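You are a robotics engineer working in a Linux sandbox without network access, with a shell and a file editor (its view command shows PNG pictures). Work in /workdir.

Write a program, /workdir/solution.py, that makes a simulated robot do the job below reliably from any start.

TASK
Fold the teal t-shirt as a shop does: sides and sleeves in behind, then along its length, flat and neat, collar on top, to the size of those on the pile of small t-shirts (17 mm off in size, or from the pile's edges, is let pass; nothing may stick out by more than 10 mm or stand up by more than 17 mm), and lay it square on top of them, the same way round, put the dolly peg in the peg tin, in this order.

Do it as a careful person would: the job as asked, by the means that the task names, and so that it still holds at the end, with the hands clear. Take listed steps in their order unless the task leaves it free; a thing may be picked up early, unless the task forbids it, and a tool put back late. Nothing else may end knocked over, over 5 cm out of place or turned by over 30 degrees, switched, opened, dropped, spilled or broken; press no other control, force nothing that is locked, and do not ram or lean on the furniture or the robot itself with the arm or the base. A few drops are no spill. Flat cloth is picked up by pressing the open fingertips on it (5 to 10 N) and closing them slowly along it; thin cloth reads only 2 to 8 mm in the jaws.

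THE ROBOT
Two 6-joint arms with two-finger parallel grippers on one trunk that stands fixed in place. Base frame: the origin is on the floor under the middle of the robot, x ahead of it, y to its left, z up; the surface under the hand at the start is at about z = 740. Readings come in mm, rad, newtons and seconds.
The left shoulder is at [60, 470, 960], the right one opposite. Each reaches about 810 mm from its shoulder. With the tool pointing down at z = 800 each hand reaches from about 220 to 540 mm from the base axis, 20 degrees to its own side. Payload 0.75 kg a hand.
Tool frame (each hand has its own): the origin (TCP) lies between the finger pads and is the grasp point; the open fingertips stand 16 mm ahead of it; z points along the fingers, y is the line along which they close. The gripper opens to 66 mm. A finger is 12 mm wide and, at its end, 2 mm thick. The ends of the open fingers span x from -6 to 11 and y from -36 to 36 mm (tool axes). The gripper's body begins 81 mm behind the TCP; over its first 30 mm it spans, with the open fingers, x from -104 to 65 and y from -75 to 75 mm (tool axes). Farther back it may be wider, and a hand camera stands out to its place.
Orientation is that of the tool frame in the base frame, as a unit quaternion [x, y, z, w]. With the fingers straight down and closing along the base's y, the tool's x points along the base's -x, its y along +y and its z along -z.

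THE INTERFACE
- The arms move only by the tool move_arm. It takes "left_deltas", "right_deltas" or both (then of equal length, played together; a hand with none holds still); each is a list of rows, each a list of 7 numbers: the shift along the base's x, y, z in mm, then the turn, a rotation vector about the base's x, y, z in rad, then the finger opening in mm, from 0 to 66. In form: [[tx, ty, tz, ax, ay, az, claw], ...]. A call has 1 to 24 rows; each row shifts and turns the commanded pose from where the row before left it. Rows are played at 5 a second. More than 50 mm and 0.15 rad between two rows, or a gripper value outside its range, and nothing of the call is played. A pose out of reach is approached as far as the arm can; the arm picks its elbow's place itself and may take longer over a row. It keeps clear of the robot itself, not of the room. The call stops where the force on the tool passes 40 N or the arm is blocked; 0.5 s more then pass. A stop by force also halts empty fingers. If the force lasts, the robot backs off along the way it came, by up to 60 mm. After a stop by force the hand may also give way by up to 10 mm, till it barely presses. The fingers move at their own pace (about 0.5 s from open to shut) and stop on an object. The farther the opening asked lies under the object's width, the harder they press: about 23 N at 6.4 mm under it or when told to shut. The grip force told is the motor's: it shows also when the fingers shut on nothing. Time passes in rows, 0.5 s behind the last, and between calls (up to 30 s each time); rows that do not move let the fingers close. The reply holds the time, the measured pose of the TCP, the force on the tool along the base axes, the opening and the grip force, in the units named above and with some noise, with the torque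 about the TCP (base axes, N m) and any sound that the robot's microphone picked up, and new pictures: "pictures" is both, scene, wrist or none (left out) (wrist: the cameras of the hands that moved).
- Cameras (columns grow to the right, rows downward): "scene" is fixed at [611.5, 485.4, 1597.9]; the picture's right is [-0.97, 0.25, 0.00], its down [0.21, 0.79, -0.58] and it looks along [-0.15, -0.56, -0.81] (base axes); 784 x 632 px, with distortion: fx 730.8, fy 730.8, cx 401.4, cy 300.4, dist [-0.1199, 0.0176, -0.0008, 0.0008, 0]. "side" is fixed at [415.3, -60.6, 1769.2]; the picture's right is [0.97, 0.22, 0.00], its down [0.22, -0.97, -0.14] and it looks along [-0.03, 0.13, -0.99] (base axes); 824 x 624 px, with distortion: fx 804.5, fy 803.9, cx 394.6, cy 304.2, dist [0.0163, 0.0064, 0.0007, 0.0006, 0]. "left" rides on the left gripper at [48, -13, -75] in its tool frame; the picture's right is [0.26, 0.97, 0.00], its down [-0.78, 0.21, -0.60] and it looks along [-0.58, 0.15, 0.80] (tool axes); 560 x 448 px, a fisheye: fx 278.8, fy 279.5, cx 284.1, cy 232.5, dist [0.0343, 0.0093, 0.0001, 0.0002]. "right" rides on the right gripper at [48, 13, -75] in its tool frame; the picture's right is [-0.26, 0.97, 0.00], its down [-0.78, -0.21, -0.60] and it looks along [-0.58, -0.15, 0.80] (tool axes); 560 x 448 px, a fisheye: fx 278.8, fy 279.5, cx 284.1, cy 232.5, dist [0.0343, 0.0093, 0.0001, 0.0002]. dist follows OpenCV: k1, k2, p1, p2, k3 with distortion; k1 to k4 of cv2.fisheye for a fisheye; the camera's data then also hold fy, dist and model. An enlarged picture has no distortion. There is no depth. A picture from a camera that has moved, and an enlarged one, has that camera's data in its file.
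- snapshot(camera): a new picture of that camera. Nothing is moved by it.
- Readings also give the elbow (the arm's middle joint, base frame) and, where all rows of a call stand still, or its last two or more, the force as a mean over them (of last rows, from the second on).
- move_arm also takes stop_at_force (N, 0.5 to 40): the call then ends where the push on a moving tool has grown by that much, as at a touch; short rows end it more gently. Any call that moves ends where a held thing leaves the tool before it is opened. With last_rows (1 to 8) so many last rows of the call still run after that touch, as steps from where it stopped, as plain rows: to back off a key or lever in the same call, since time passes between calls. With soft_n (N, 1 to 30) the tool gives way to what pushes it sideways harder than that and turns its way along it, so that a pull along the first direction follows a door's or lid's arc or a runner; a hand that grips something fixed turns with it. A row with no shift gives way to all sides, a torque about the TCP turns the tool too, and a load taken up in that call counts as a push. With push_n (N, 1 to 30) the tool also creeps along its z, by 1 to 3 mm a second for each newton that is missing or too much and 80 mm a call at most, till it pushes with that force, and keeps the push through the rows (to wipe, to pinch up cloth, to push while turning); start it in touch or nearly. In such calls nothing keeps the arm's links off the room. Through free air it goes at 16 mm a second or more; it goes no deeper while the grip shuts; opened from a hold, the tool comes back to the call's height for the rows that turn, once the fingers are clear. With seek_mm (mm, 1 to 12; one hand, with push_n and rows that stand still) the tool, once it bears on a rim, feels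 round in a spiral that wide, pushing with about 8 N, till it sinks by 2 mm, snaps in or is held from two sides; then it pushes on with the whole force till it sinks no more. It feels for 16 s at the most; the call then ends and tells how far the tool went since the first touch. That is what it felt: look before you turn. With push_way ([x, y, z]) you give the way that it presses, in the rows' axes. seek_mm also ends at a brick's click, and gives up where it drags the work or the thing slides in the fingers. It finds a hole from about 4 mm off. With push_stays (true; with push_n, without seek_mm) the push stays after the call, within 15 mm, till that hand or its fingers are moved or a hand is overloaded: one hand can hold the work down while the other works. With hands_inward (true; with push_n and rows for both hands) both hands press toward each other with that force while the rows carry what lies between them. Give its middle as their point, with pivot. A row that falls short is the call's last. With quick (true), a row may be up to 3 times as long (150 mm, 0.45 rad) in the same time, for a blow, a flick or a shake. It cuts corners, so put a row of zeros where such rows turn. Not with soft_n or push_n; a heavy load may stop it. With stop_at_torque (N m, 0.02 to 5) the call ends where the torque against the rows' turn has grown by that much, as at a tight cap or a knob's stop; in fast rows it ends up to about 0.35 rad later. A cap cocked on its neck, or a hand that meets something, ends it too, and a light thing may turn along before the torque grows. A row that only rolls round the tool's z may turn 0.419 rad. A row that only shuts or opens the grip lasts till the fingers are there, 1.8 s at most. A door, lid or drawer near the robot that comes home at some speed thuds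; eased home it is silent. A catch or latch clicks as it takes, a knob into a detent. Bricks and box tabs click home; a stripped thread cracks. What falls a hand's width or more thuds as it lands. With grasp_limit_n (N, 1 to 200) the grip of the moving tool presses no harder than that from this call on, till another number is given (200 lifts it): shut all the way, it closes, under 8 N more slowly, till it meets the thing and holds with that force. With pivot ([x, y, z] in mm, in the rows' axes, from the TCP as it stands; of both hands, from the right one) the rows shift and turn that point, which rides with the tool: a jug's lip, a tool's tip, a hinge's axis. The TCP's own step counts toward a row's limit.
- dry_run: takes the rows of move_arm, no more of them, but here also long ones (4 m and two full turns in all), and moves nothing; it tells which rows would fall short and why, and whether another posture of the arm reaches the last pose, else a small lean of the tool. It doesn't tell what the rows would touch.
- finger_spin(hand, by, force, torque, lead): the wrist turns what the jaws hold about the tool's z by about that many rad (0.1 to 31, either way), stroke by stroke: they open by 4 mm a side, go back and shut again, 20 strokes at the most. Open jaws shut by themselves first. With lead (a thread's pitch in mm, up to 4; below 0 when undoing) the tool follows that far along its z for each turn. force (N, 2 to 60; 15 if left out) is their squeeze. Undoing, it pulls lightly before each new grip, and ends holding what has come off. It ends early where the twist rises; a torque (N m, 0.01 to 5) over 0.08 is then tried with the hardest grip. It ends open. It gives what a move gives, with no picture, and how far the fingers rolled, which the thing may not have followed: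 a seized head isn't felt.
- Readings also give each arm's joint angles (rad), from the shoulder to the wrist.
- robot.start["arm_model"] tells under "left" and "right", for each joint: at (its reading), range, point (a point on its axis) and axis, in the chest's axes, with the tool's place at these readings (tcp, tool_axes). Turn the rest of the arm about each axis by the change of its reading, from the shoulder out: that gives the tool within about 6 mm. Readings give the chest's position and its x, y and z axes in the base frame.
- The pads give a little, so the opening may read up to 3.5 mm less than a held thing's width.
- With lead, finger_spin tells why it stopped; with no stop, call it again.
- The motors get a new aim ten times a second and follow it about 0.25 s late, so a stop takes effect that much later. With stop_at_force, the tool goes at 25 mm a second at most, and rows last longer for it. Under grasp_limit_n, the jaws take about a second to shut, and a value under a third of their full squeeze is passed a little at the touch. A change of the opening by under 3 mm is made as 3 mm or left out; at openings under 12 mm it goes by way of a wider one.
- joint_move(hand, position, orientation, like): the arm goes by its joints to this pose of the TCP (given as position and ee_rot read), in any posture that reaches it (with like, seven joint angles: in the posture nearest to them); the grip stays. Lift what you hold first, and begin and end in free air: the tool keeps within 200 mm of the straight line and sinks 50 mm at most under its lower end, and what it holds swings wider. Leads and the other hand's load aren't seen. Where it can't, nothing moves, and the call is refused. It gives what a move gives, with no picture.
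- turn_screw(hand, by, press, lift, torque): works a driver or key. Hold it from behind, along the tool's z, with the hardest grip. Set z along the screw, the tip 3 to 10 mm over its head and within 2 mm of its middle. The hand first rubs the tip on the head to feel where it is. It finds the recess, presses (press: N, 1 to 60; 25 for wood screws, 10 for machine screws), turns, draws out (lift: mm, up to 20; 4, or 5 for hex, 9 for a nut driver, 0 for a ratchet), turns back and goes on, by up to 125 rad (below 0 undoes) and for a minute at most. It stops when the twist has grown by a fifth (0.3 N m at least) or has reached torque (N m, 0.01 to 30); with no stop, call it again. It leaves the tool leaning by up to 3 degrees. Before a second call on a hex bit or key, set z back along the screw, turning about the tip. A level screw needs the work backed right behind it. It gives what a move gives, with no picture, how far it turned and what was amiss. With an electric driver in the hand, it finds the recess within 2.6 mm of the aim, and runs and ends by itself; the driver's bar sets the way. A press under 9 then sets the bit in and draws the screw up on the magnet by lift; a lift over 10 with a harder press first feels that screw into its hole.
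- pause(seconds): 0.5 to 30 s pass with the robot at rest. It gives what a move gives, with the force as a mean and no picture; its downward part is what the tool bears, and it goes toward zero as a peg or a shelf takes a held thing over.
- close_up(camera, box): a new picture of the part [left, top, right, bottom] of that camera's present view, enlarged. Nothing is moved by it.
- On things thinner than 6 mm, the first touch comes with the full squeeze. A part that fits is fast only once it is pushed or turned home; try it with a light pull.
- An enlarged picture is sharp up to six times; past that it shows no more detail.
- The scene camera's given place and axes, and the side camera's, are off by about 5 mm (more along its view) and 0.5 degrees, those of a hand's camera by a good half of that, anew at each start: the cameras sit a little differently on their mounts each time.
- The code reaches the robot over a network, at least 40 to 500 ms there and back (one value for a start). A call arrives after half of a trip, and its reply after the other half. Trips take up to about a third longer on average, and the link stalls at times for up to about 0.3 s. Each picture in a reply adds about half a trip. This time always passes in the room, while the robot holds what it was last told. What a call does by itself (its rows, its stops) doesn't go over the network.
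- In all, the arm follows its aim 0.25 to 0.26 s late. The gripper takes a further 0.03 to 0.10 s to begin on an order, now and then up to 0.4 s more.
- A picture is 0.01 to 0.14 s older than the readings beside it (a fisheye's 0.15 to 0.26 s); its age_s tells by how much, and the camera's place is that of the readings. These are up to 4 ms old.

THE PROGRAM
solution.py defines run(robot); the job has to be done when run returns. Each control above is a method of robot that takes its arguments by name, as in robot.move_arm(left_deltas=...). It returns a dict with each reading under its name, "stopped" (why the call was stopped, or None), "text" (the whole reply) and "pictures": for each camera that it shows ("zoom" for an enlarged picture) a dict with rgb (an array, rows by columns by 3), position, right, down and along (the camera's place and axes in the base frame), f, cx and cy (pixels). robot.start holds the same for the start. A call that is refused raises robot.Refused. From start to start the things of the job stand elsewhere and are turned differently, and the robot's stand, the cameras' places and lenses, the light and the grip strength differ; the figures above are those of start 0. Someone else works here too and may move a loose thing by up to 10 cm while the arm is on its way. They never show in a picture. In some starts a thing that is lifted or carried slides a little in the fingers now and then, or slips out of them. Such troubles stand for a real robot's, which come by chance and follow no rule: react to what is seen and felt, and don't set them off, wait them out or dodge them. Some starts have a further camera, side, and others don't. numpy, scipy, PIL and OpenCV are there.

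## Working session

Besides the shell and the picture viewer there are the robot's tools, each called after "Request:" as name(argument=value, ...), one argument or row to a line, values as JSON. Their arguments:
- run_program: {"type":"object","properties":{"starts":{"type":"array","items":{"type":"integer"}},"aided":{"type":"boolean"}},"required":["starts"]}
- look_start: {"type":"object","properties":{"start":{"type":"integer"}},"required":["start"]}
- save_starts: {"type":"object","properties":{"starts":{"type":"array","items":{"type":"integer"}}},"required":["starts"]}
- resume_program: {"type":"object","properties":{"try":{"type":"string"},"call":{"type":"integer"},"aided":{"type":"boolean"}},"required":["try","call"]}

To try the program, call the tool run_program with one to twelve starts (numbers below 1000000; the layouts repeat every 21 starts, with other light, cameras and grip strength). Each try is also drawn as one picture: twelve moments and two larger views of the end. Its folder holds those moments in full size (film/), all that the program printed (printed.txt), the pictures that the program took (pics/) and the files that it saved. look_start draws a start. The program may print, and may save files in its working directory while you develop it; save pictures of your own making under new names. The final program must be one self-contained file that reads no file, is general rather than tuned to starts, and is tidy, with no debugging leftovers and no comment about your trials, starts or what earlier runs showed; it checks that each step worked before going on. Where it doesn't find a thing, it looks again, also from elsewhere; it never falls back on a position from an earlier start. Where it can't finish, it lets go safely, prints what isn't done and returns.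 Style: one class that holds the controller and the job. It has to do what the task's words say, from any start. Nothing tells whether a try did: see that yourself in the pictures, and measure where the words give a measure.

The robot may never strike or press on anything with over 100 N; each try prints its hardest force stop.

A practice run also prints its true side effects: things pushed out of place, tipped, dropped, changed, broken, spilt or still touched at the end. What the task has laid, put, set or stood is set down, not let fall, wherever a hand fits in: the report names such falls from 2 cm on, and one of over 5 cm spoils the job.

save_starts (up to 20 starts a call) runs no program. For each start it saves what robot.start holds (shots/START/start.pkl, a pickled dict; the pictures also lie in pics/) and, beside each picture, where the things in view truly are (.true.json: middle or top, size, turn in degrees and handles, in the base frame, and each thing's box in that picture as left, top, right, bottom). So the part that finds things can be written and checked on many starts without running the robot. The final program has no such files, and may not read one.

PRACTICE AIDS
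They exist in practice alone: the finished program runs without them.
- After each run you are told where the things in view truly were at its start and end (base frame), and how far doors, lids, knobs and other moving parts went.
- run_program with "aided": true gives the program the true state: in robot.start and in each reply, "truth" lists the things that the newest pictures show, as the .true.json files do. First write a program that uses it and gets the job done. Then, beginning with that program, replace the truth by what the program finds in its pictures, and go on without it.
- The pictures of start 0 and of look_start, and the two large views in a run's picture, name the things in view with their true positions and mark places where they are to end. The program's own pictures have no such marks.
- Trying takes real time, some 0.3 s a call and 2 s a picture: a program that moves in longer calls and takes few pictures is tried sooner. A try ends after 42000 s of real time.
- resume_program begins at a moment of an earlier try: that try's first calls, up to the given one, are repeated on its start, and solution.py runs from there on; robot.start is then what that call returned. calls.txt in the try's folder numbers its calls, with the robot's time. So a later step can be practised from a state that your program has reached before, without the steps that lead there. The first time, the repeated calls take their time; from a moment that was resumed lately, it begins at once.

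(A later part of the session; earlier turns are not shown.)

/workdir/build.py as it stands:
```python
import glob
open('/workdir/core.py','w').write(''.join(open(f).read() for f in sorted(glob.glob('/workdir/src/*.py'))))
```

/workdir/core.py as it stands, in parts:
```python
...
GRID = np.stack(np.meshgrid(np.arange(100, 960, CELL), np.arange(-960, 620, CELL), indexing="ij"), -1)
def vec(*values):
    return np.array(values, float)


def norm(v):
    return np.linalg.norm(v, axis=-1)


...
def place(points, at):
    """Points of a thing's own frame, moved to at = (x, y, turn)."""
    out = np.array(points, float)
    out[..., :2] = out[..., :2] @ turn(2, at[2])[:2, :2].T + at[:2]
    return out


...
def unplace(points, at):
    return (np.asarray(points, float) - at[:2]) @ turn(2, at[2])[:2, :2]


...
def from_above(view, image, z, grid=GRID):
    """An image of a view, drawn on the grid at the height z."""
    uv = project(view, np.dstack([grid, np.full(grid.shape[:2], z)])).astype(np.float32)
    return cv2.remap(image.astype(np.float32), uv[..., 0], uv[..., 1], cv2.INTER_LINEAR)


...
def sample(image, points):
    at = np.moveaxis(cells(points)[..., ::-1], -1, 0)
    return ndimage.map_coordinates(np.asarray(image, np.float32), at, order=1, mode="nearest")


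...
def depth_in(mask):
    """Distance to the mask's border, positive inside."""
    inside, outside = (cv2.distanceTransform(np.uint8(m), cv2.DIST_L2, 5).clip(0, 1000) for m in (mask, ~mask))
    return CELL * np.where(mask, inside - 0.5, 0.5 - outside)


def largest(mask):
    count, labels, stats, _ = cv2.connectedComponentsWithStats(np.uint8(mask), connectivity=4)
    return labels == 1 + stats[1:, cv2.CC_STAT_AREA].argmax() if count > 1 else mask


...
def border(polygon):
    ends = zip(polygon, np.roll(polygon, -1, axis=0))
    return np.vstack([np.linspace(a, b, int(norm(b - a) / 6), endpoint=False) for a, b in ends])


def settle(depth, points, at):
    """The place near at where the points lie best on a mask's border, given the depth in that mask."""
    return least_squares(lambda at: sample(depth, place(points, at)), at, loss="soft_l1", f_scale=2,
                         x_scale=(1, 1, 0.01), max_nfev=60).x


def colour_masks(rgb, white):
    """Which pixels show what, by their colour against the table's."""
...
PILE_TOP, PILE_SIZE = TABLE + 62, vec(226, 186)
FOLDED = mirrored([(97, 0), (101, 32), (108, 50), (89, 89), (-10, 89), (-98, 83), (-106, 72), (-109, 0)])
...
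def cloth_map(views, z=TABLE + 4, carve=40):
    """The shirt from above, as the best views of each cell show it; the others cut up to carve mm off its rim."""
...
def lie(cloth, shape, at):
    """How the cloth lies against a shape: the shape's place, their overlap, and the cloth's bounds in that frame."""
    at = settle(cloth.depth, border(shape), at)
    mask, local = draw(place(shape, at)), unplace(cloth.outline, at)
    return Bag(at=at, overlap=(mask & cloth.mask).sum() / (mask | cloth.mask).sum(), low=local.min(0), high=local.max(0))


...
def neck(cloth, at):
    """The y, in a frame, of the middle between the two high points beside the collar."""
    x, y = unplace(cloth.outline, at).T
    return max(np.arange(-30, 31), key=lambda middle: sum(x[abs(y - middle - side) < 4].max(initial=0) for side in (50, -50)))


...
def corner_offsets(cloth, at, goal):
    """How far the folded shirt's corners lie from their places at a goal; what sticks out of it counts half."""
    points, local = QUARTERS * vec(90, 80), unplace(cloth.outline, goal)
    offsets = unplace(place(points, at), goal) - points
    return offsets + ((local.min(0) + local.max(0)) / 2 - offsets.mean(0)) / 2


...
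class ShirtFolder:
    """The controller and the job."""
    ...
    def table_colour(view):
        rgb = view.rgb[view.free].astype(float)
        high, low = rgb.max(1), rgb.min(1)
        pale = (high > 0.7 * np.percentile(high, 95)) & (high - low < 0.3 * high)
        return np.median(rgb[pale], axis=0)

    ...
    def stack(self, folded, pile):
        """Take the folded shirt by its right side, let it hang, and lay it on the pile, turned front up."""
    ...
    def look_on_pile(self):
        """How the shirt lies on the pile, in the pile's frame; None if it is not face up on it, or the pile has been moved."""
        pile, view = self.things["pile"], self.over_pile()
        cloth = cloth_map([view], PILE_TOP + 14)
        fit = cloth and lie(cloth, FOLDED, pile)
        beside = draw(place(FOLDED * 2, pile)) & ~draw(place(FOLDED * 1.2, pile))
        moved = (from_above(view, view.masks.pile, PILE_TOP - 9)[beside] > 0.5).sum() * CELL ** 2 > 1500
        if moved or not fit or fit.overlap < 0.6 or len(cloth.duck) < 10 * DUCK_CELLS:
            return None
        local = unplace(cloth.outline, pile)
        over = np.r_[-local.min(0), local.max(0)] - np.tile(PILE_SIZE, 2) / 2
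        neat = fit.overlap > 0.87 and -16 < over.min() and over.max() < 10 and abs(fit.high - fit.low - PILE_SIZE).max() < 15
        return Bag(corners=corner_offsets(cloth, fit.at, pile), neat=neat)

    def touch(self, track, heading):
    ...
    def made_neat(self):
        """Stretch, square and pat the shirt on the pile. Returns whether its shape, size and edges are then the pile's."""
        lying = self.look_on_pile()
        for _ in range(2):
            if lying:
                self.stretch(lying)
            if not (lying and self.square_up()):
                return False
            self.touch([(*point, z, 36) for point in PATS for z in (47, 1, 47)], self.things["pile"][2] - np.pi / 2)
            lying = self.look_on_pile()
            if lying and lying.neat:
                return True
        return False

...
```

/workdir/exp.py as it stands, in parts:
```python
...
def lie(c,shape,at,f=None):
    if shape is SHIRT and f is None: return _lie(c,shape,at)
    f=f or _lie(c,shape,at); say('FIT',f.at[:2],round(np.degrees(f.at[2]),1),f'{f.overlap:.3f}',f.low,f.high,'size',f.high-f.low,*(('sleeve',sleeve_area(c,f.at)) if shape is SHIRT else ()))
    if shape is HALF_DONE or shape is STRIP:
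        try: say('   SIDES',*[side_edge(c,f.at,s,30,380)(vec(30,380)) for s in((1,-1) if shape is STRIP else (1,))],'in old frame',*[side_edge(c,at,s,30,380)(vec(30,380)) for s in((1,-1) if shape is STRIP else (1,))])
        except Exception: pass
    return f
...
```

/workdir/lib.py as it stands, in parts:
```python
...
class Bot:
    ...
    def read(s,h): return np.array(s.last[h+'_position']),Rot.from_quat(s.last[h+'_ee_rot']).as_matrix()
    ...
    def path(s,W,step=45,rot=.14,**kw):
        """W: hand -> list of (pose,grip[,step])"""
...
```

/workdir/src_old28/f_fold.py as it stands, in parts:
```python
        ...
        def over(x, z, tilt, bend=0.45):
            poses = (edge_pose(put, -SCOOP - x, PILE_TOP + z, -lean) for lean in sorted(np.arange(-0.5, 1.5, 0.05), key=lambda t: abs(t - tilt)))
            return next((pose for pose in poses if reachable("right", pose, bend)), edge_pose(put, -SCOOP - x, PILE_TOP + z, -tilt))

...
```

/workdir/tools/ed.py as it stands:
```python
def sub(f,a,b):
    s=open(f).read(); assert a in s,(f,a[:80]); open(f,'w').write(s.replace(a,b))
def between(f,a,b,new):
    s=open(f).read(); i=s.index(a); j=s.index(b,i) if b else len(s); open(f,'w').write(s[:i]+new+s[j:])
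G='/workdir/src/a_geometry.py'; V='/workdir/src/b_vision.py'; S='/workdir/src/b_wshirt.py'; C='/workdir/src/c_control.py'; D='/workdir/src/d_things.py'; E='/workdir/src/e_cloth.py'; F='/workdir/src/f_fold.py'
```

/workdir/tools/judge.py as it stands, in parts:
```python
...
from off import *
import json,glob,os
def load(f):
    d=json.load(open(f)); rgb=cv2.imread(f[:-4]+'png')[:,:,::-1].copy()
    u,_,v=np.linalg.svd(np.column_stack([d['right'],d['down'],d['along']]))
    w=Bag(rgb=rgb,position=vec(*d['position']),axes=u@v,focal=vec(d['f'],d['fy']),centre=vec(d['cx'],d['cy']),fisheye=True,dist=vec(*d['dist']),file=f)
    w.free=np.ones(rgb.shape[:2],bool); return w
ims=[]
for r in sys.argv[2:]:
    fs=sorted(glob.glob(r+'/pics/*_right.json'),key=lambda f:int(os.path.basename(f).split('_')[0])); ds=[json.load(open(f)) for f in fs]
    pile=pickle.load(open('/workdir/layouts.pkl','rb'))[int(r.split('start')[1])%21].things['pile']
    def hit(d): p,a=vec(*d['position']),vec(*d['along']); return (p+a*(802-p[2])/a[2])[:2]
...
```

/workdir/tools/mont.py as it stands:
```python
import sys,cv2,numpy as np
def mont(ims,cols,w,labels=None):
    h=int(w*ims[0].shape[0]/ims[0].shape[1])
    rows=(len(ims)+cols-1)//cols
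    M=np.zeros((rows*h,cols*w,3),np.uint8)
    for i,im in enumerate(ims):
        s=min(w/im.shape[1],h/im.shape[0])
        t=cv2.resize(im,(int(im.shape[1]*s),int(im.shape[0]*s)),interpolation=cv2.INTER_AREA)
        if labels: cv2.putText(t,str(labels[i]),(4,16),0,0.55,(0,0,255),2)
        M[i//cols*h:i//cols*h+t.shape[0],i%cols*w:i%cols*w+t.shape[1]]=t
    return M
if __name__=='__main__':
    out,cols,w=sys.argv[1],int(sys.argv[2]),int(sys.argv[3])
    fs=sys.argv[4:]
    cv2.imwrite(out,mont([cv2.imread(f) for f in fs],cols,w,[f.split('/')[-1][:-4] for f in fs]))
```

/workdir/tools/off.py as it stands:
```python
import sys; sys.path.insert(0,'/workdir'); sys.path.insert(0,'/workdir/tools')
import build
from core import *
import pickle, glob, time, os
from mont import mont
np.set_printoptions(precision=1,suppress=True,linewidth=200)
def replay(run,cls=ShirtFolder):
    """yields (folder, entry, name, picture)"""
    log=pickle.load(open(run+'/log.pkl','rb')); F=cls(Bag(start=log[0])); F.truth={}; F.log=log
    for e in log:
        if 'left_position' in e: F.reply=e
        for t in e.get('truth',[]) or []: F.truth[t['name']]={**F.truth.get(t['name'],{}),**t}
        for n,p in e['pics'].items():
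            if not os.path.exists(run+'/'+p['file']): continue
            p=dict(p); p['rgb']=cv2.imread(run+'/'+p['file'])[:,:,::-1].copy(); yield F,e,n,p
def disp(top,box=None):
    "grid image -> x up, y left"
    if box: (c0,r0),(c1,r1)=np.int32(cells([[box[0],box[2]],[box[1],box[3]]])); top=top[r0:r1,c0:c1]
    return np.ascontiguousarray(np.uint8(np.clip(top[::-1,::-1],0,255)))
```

View /workdir/s517.png

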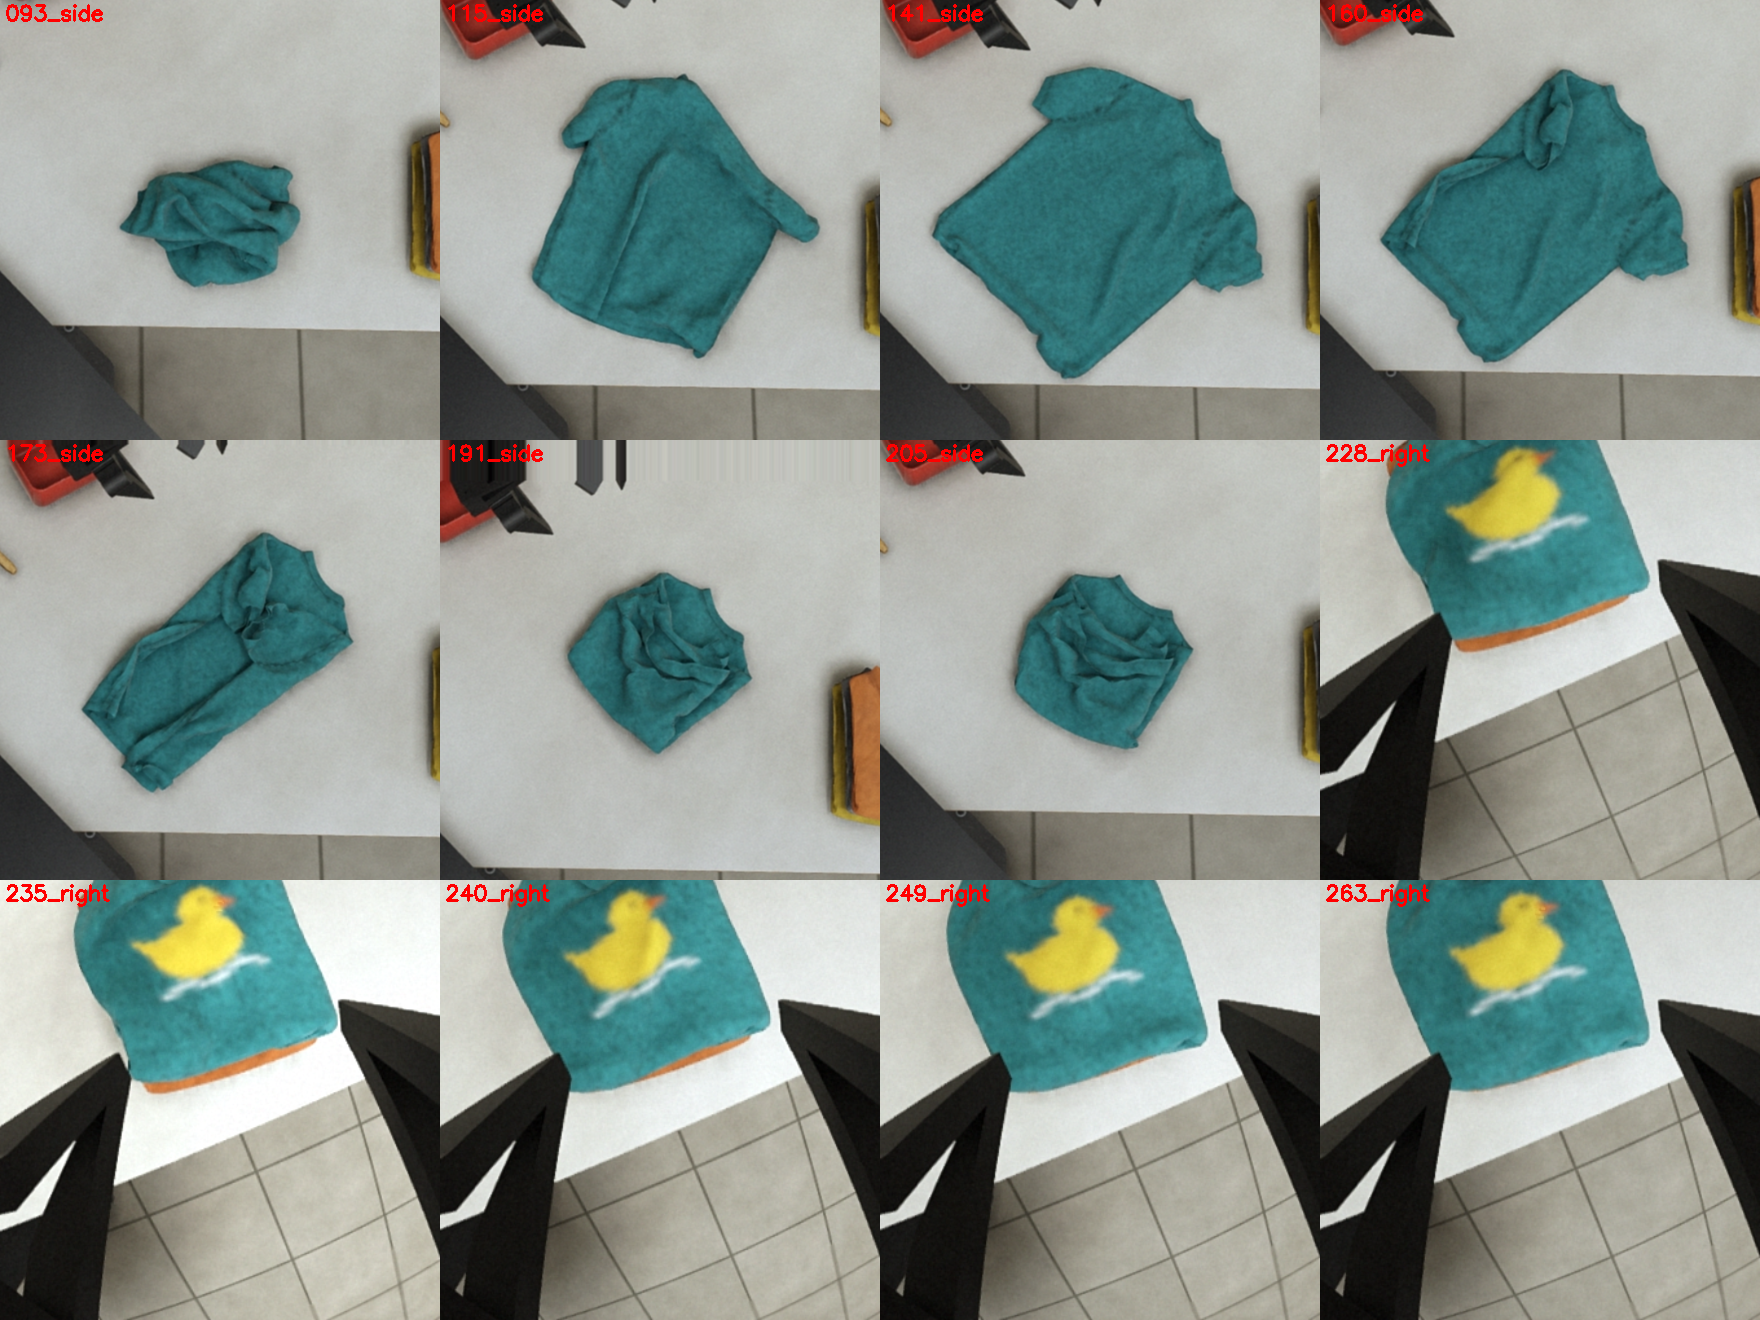

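View /workdir/s513.png

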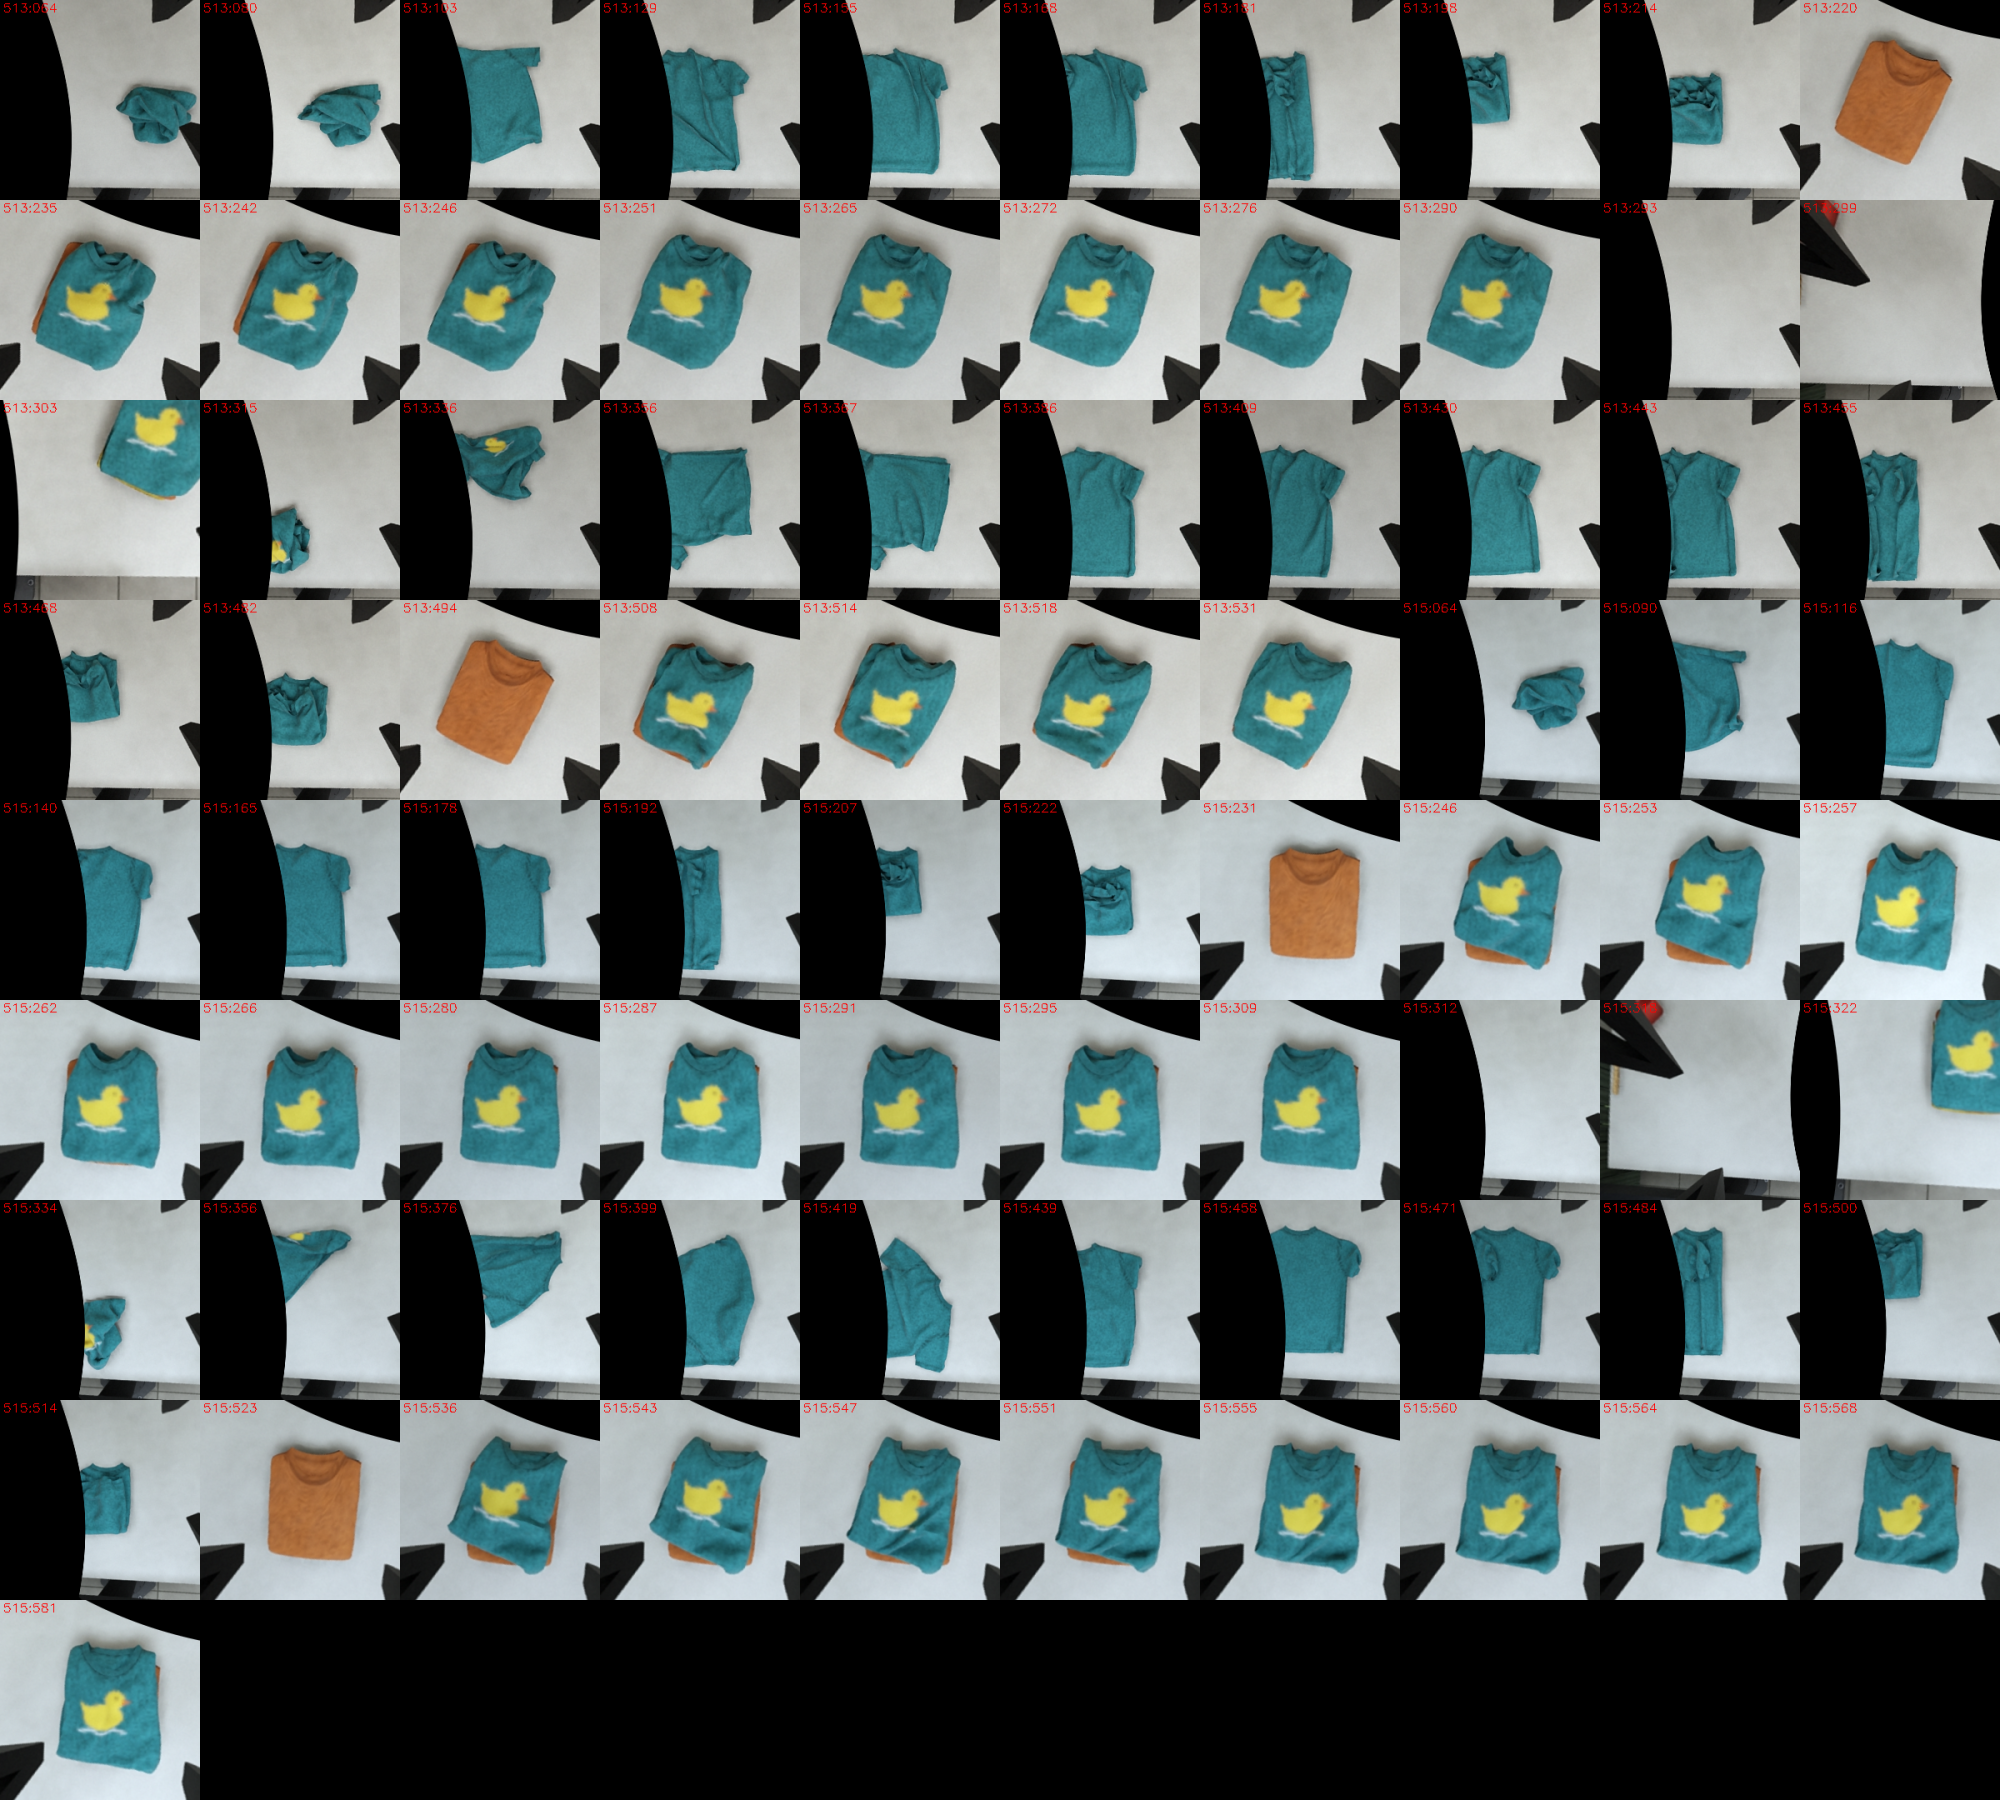

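```bash
cd /workdir; rm -f n517.png; cat > tools/neckt.py <<'E'
from off import *
import json
exec(open('/workdir/tools/judge.py').read().split('ims=[]')[0].split('import json,glob,os')[1])
LL=pickle.load(open('/workdir/layouts.pkl','rb')); ims=[]
for r in sys.argv[1:]:
    fs=sorted(glob.glob(r+'/pics/*_right.json'),key=lambda f:int(os.path.basename(f).split('_')[0])); ds=[json.load(open(f)) for f in fs]
    if not fs or not os.path.exists(fs[1][:-4]+'png'): continue
    pile=LL[int(r.split('start')[1])%21].things['pile']
    idx=[i for i,d in enumerate(ds) if d['position'][2]>1080 and d['along'][2]<-.88 and d['along'][0]<.1 and norm(vec(*d['position'][:2])-pile[:2])<190 and i>8]
    white=ShirtFolder.table_colour(load(fs[1])); o=r[-3:]
    for i in idx:
        v=load(fs[i]); v.masks=colour_masks(v.rgb,white); m=ndimage.binary_fill_holes(largest(from_above(v,v.masks.pile,793)>.5))
        if m.sum()*4>25000:
            dep=depth_in(m); at=min((settle(dep,border(FOLDED),vec(*GRID[m].mean(0),a)) for a in(-.6,0,.6)),key=lambda at:abs(sample(dep,place(border(FOLDED),at))).mean()); o+=' |'; continue
        c=cloth_map([v],PILE_TOP+14)
        if not c: continue
        f=lie(c,FOLDED,at); o+=f' {neck(c,at)}/{np.median(unplace(c.duck,at),0).round().astype(int).tolist()}'.replace(', ',',')
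        if '517' in r:
            g=np.stack(np.meshgrid(np.arange(150,-150,-.7),np.arange(140,-140,-.7),indexing='ij'),-1); ims.append(np.uint8(from_above(v,v.rgb,PILE_TOP+12,place(g,at)))[:,:,::-1].copy())
    print(o,f'{f.overlap:.3f}')
cv2.imwrite('n517.png',mont(ims,3,400))
E
PYTHONPATH=$PYTHONPATH:/workdir:/workdir/tools python tools/neckt.py runs/059_* runs/046_*
```

```text
512 | -30/[0,1] -30/[-3,-1] -18/[-5,13] -18/[-6,10] -5/[-7,18] -6/[-9,15] -6/[-10,15] -5/[-10,14] -7/[-11,12] 0.925
513 | -10/[-1,-2] -8/[0,-10] -7/[-5,3] 10/[-1,11] 12/[0,7] 12/[2,3] 11/[-2,11] 13/[0,9] | -26/[-12,-9] -23/[-9,-12] -19/[-18,-4] -19/[-13,-4] 0.934
514 | -3/[-9,2] -7/[-11,-2] 8/[-14,7] 9/[-20,13] 6/[-16,12] 0.922
515 | -23/[24,21] -18/[30,17] 1/[0,21] 1/[2,16] 10/[-6,18] 11/[1,20] 12/[2,19] 14/[-5,21] 16/[-6,20] 12/[-1,21] | -15/[18,21] -14/[21,18] -2/[-2,19] 0/[1,9] 8/[-14,12] 8/[-14,12] 8/[-13,10] 12/[-17,12] 8/[-9,12] 0.897
516 | -5/[-11,6] 0/[-8,3] -2/[-13,2] -1/[-12,2] 0.950
517 | -25/[8,-6] -30/[13,-1] -30/[5,2] -30/[0,0] -30/[2,1] -27/[3,0] 0.903
518 | -15/[-10,-3] -15/[-12,-7] -11/[-11,-9] 0.910
519 | 0/[-21,6] -5/[-24,1] -2/[-23,9] 3/[-20,12] 1/[-21,8] 0.922
520 | -7/[-4,2] -9/[-5,0] 2/[-6,7] -1/[-7,4] 0.894
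521 | -7/[-5,1] -12/[0,-5] 4/[-13,2] 1/[-13,2] -4/[-16,2] 3/[-23,4] 0/[-15,2] 0.942
522 | 8/[-11,3] 1/[-4,2] 11/[-14,3] 8/[-14,-2] 4/[-11,-4] 0.949
523 | 4/[-15,1] 3/[-17,0] 4/[-15,0] 0.928
164 | 1/[-14,-20] 0/[-16,-22] -2/[-15,-26] 2/[-16,-25] -10/[-15,-26] -23/[-14,-29] 2/[-13,-28] | -10/[-7,3] -3/[-2,0] 2/[-1,9] 8/[-12,10] 12/[-8,8] 0.927
165 | 3/[-17,8] 0/[-14,4] 3/[-14,-4] 3/[-14,-2] 0.931
166 0.931
167 -30/[-31,-43] -30/[-32,-43] -30/[-32,-41] 0.922
168 0.922
169 | 1/[0,-6] -5/[-2,-6] -10/[-6,-6] -6/[-5,-7] 0.864
170 | -6/[-15,3] -11/[-12,-2] -3/[-20,1] -3/[-18,2] 0.952
171 0.952
172 | -6/[-8,5] -4/[-12,2] -4/[-13,-2] 2/[-18,-1] 0/[-17,-2] 0.927
173 | -14/[-12,1] -17/[-7,-2] -12/[-16,-1] -10/[-12,-3] -12/[-12,-3] 0.938
174 | -2/[-19,0] 0/[-22,2] -1/[-22,-1] -1/[-20,0] 0.936
175 | 11/[-11,7] 3/[-13,4] 2/[-11,2] 0.902
```

View /workdir/n517.png

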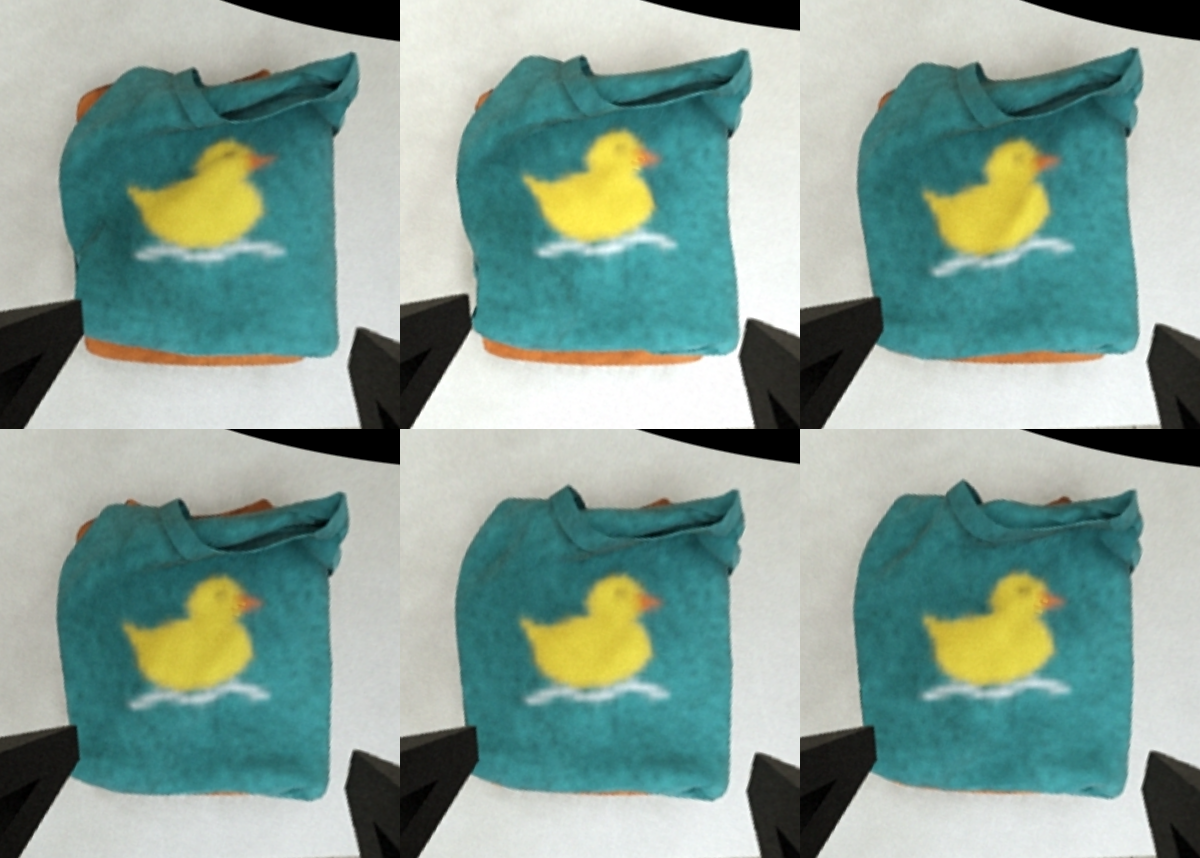

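```bash
cd /workdir; awk '{printf "%s:%s%s ",$1,$2,substr($4,1,1)}' runs/059_start518/calls.txt; echo; ls runs/059_start518 runs/059_start518/film; ls runs/059_start518/pics/*.png | xargs -n1 basename | sed 's/.png//' | tr '\n' ' '; rm -f s518.png; PYTHONPATH=$PYTHONPATH:/workdir:/workdir/tools python - <<'E'
from off import *
import json
ims=[]
for f in sorted(glob.glob('runs/059_start518/pics/*t.json')):
    d=json.load(open(f))
    if d['position'][2]<1075 and int(f.split('/')[-1][:3])>28:
        a=cv2.imread(f[:-4]+'png'); cv2.putText(a,f.split('/')[-1][:-5],(5,40),0,1.3,(0,0,255),3); ims.append(a)
cv2.imwrite('s518.png',mont(ims,8,250))
E
```

```text
1:3.1m 2:3.4s 3:3.8s 4:8.0m 5:8.4s 6:8.8s 7:11.7m 8:12.0s 9:12.4s 10:16.3m 11:19.9m 12:20.1s 13:20.5s 14:25.0m 15:28.4m 16:28.6s 17:31.2m 18:31.5s 19:34.1m 20:34.4s 21:38.7m 22:39.0s 23:41.7m 24:41.9s 25:44.2m 26:44.5s 27:49.1m 28:49.3s 29:52.0m 30:52.3s 31:76.5m 32:76.8s 33:79.9m 34:82.1m 35:85.3m 36:86.4m 37:88.6m 38:90.6m 39:90.9s 40:121.8m 41:122.0s 42:126.1m 43:126.3s 44:129.9m 45:131.9m 46:136.5m 47:137.7m 48:140.3m 49:142.3m 50:142.6s 51:147.4m 52:147.7s 53:148.1s 54:148.5s 55:148.9s 56:154.5m 57:159.0m 58:159.3s 59:161.3m 60:162.4m 61:164.2m 62:166.1m 63:170.9m 64:175.5m 65:175.7s 66:176.1s 67:176.5s 68:176.9s 69:182.8m 70:183.1s 71:183.5s 72:185.5m 73:186.6m 74:187.6m 75:191.6m 76:192.6m 77:193.5m 78:194.5m 79:195.5m 80:196.4m 81:199.8m 82:203.3m 83:204.8m 84:205.8m 85:211.3m 86:211.5s 87:211.9s 88:212.3s 89:212.7s 90:219.1m 91:224.3m 92:224.5s 93:225.0s 94:227.0m 95:232.7m 96:236.5m 97:240.1m 98:241.0m 99:242.0m 100:243.2m 101:244.5m 102:248.3m 103:252.1m 104:253.6m 105:256.2m 106:261.8m 107:267.2m 108:267.5s 109:267.9s 110:268.2s 111:268.6s 112:274.8m 113:275.1s 114:275.5s 115:277.3m 116:283.1m 117:285.5m 118:288.1m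 119:292.7m 120:293.1s 121:293.4s 122:293.8s 123:294.2s 124:300.2m 125:300.4s 126:300.9s 127:302.9m 128:308.7m 129:312.1m 130:314.6m 131:319.0m 132:319.2s 133:319.6s 134:320.0s 135:320.4s 136:326.9m 137:332.1m 138:332.3s 139:332.8s 140:334.7m 141:335.7m 142:337.4m 143:341.0m 144:344.4m 145:351.6m 146:355.5m 147:359.5m 148:359.8s 149:360.1s 150:360.5s 151:361.0s 152:367.0m 153:372.1m 154:372.3s 155:372.7s 156:374.7m 157:376.1m 158:378.1m 159:384.6m 160:389.8m 161:394.8m 162:395.1s 163:395.5s 164:395.9s 165:396.3s 166:402.3m 167:402.5s 168:404.8m 169:405.1s 170:410.4m 171:415.5m 172:415.8s 173:421.1m 174:426.1m 175:427.5m 176:430.3m 177:432.5m 178:436.6m 179:439.0m 180:441.8m 181:445.4m 182:447.7m 183:452.5m 184:457.1m 185:457.4s 186:463.0m 187:468.4m 188:473.2m 189:477.6m 190:483.0m 191:483.2s 192:488.9m 193:494.9m 194:500.3m 195:505.7m 196:511.1m 197:516.5m 198:522.1m 199:527.5m 200:532.8m 201:537.6m 202:543.0m 203:543.3s 204:546.5m 205:546.8s 206:553.3m 207:553.6s 208:555.0m 209:555.3s 210:557.7m 211:559.8m 212:563.8m 213:566.6m 214:568.6m 215:571.2m 216:571.5s 217:573.0m 218:573.3s 219:573.7s 220:576.9m 221:577.1s 222:579.5m 223:581.7m 224:584.4m 225:587.5m 226:587.7s 227:588.1s 228:591.2m 229:591.4s 230:593.6m 231:593.9s 232:596.2m 233:598.3m 234:601.3m 235:603.4m 236:606.2m 237:609.0m 238:609.3s 239:609.7s 240:615.0m 241:620.2m 
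runs/059_start518:
calls.txt
end.jpg
film
film.png
pics
printed.txt
solution.py

runs/059_start518/film:
00_0s.png
01_25s.png
02_49s.png
03_130s.png
04_159s.png
05_196s.png
06_237s.png
07_283s.png
08_337s.png
09_421s.png
10_527s.png
11_620s.png
000_left 000_right 000_scene 000_side 002_scene 003_side 005_left 007_right 009_left 010_right 014_left 015_right 019_left 022_left 024_left 027_right 029_right 032_right 034_right 037_right 040_left 049_left 052_right 054_left 063_left 066_left 067_right 068_scene 069_side 073_right 081_left 082_right 083_scene 084_side 086_left 087_right 105_left 106_right 107_scene 108_side 112_left 113_right 131_left 132_right 133_scene 134_side 136_left 137_right 144_left 145_right 146_scene 147_side 149_right 150_left 157_left 158_right 159_scene 160_side 163_left 164_right 175_left 176_right 177_scene 178_side 181_left 182_right 190_left 191_right 192_scene 193_side 195_right 197_right 200_right 215_right 222_right 236_right 238_left 240_left 242_left 250_left 252_left 253_left 255_left 261_left 262_left 264_left 266_left 273_left 274_left 
```

View /workdir/s518.png

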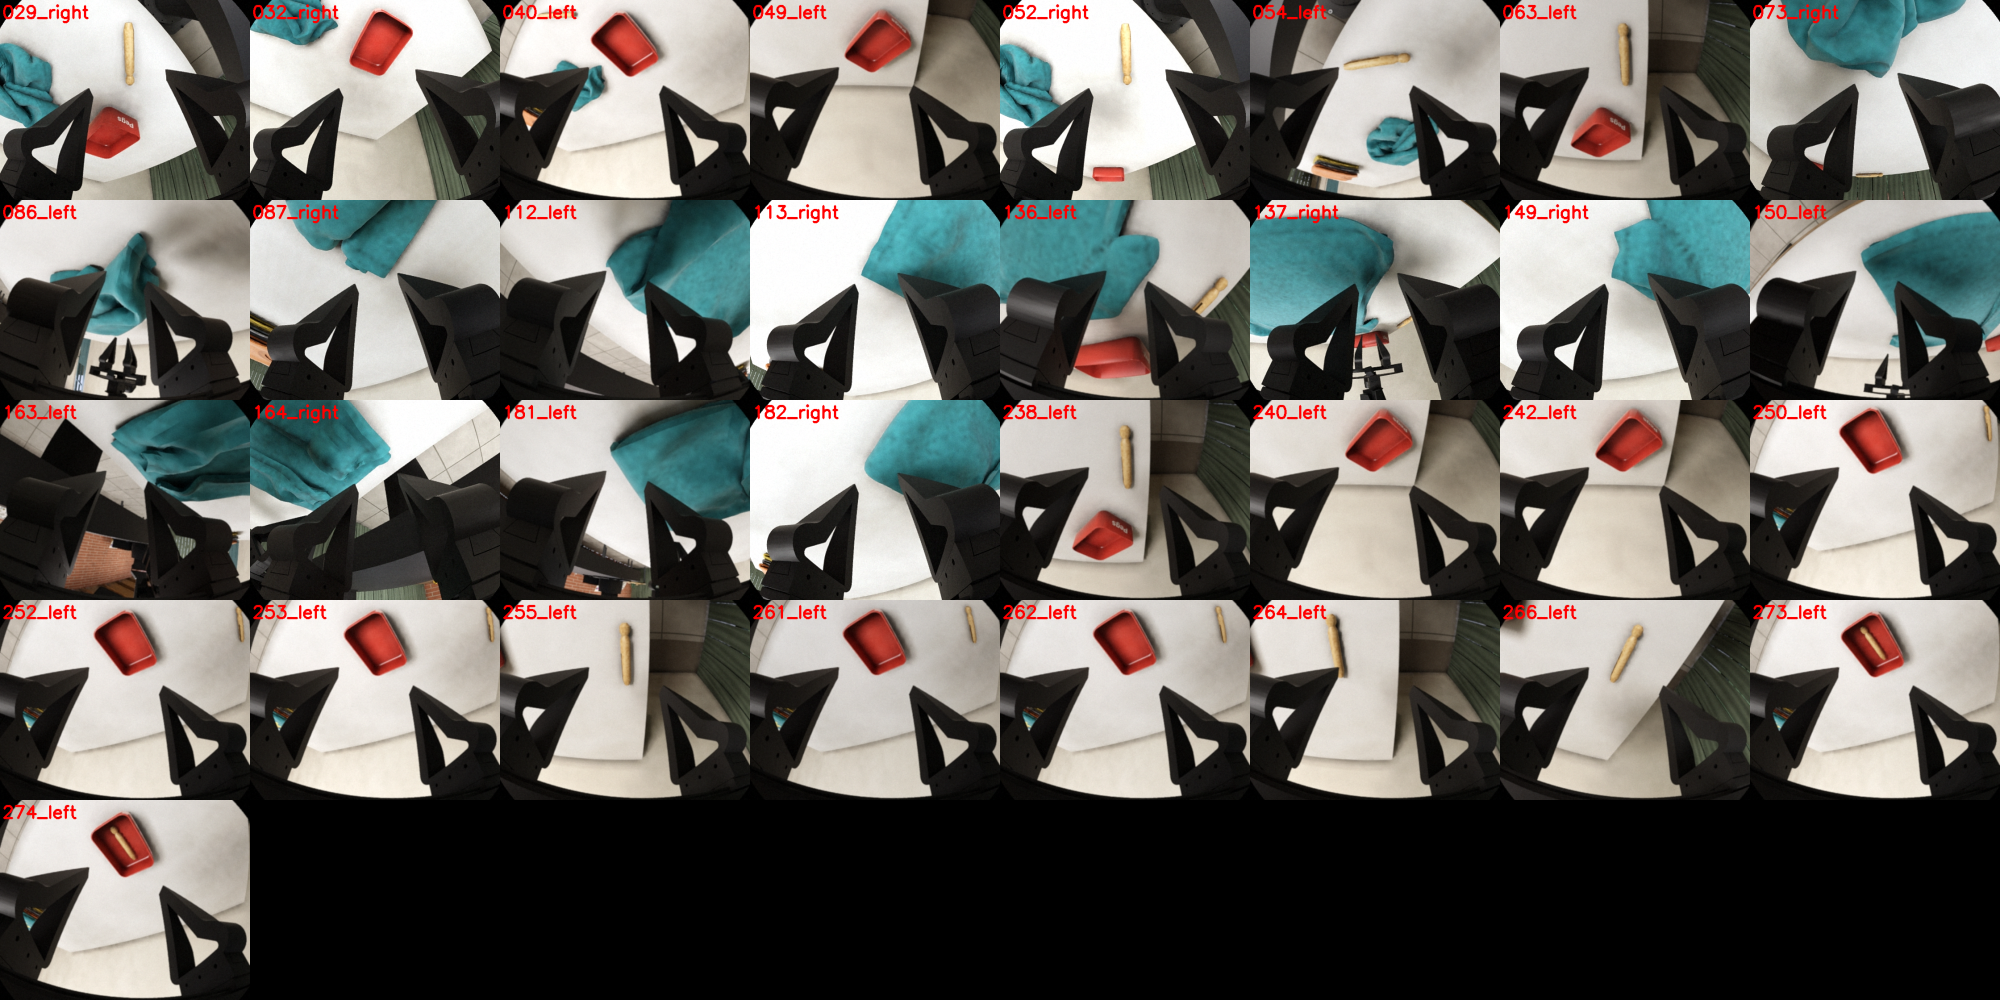

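```bash
cd /workdir; python - <<'E'
import sys; sys.path.insert(0,'tools')
from ed import *
sub(F,'''        neat = fit.overlap > 0.87 and -16 < over.min() and over.max() < 10 and abs(fit.high - fit.low - PILE_SIZE).max() < 15
        return Bag(corners=corner_offsets(cloth, fit.at, pile), neat=neat)
''','''        shaped = fit.overlap > 0.87 and abs(fit.high - fit.low - PILE_SIZE).max() < 15 and abs(neck(cloth, pile)) < 24
        return Bag(corners=corner_offsets(cloth, fit.at, pile), neat=shaped and -16 < over.min() and over.max() < 10)
''')
sub(F,"Returns whether its shape, size and edges are then the pile's.","Returns whether its size, edges and collar then match the pile's.")
E
python build.py; cp core.py solution.py; cp -r src src_old60; awk 'length>130' solution.py; python -c "import solution"; diff runs/059_start512/solution.py solution.py; rm -rf runs/04[0-5]_*/pics
```

```text
1551,1552c1551,1552
<         neat = fit.overlap > 0.87 and -16 < over.min() and over.max() < 10 and abs(fit.high - fit.low - PILE_SIZE).max() < 15
<         return Bag(corners=corner_offsets(cloth, fit.at, pile), neat=neat)
---
>         shaped = fit.overlap > 0.87 and abs(fit.high - fit.low - PILE_SIZE).max() < 15 and abs(neck(cloth, pile)) < 24
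>         return Bag(corners=corner_offsets(cloth, fit.at, pile), neat=shaped and -16 < over.min() and over.max() < 10)
1585c1585
<         """Stretch, square and pat the shirt on the pile. Returns whether its shape, size and edges are then the pile's."""
---
>         """Stretch, square and pat the shirt on the pile. Returns whether its size, edges and collar then match the pile's."""
```

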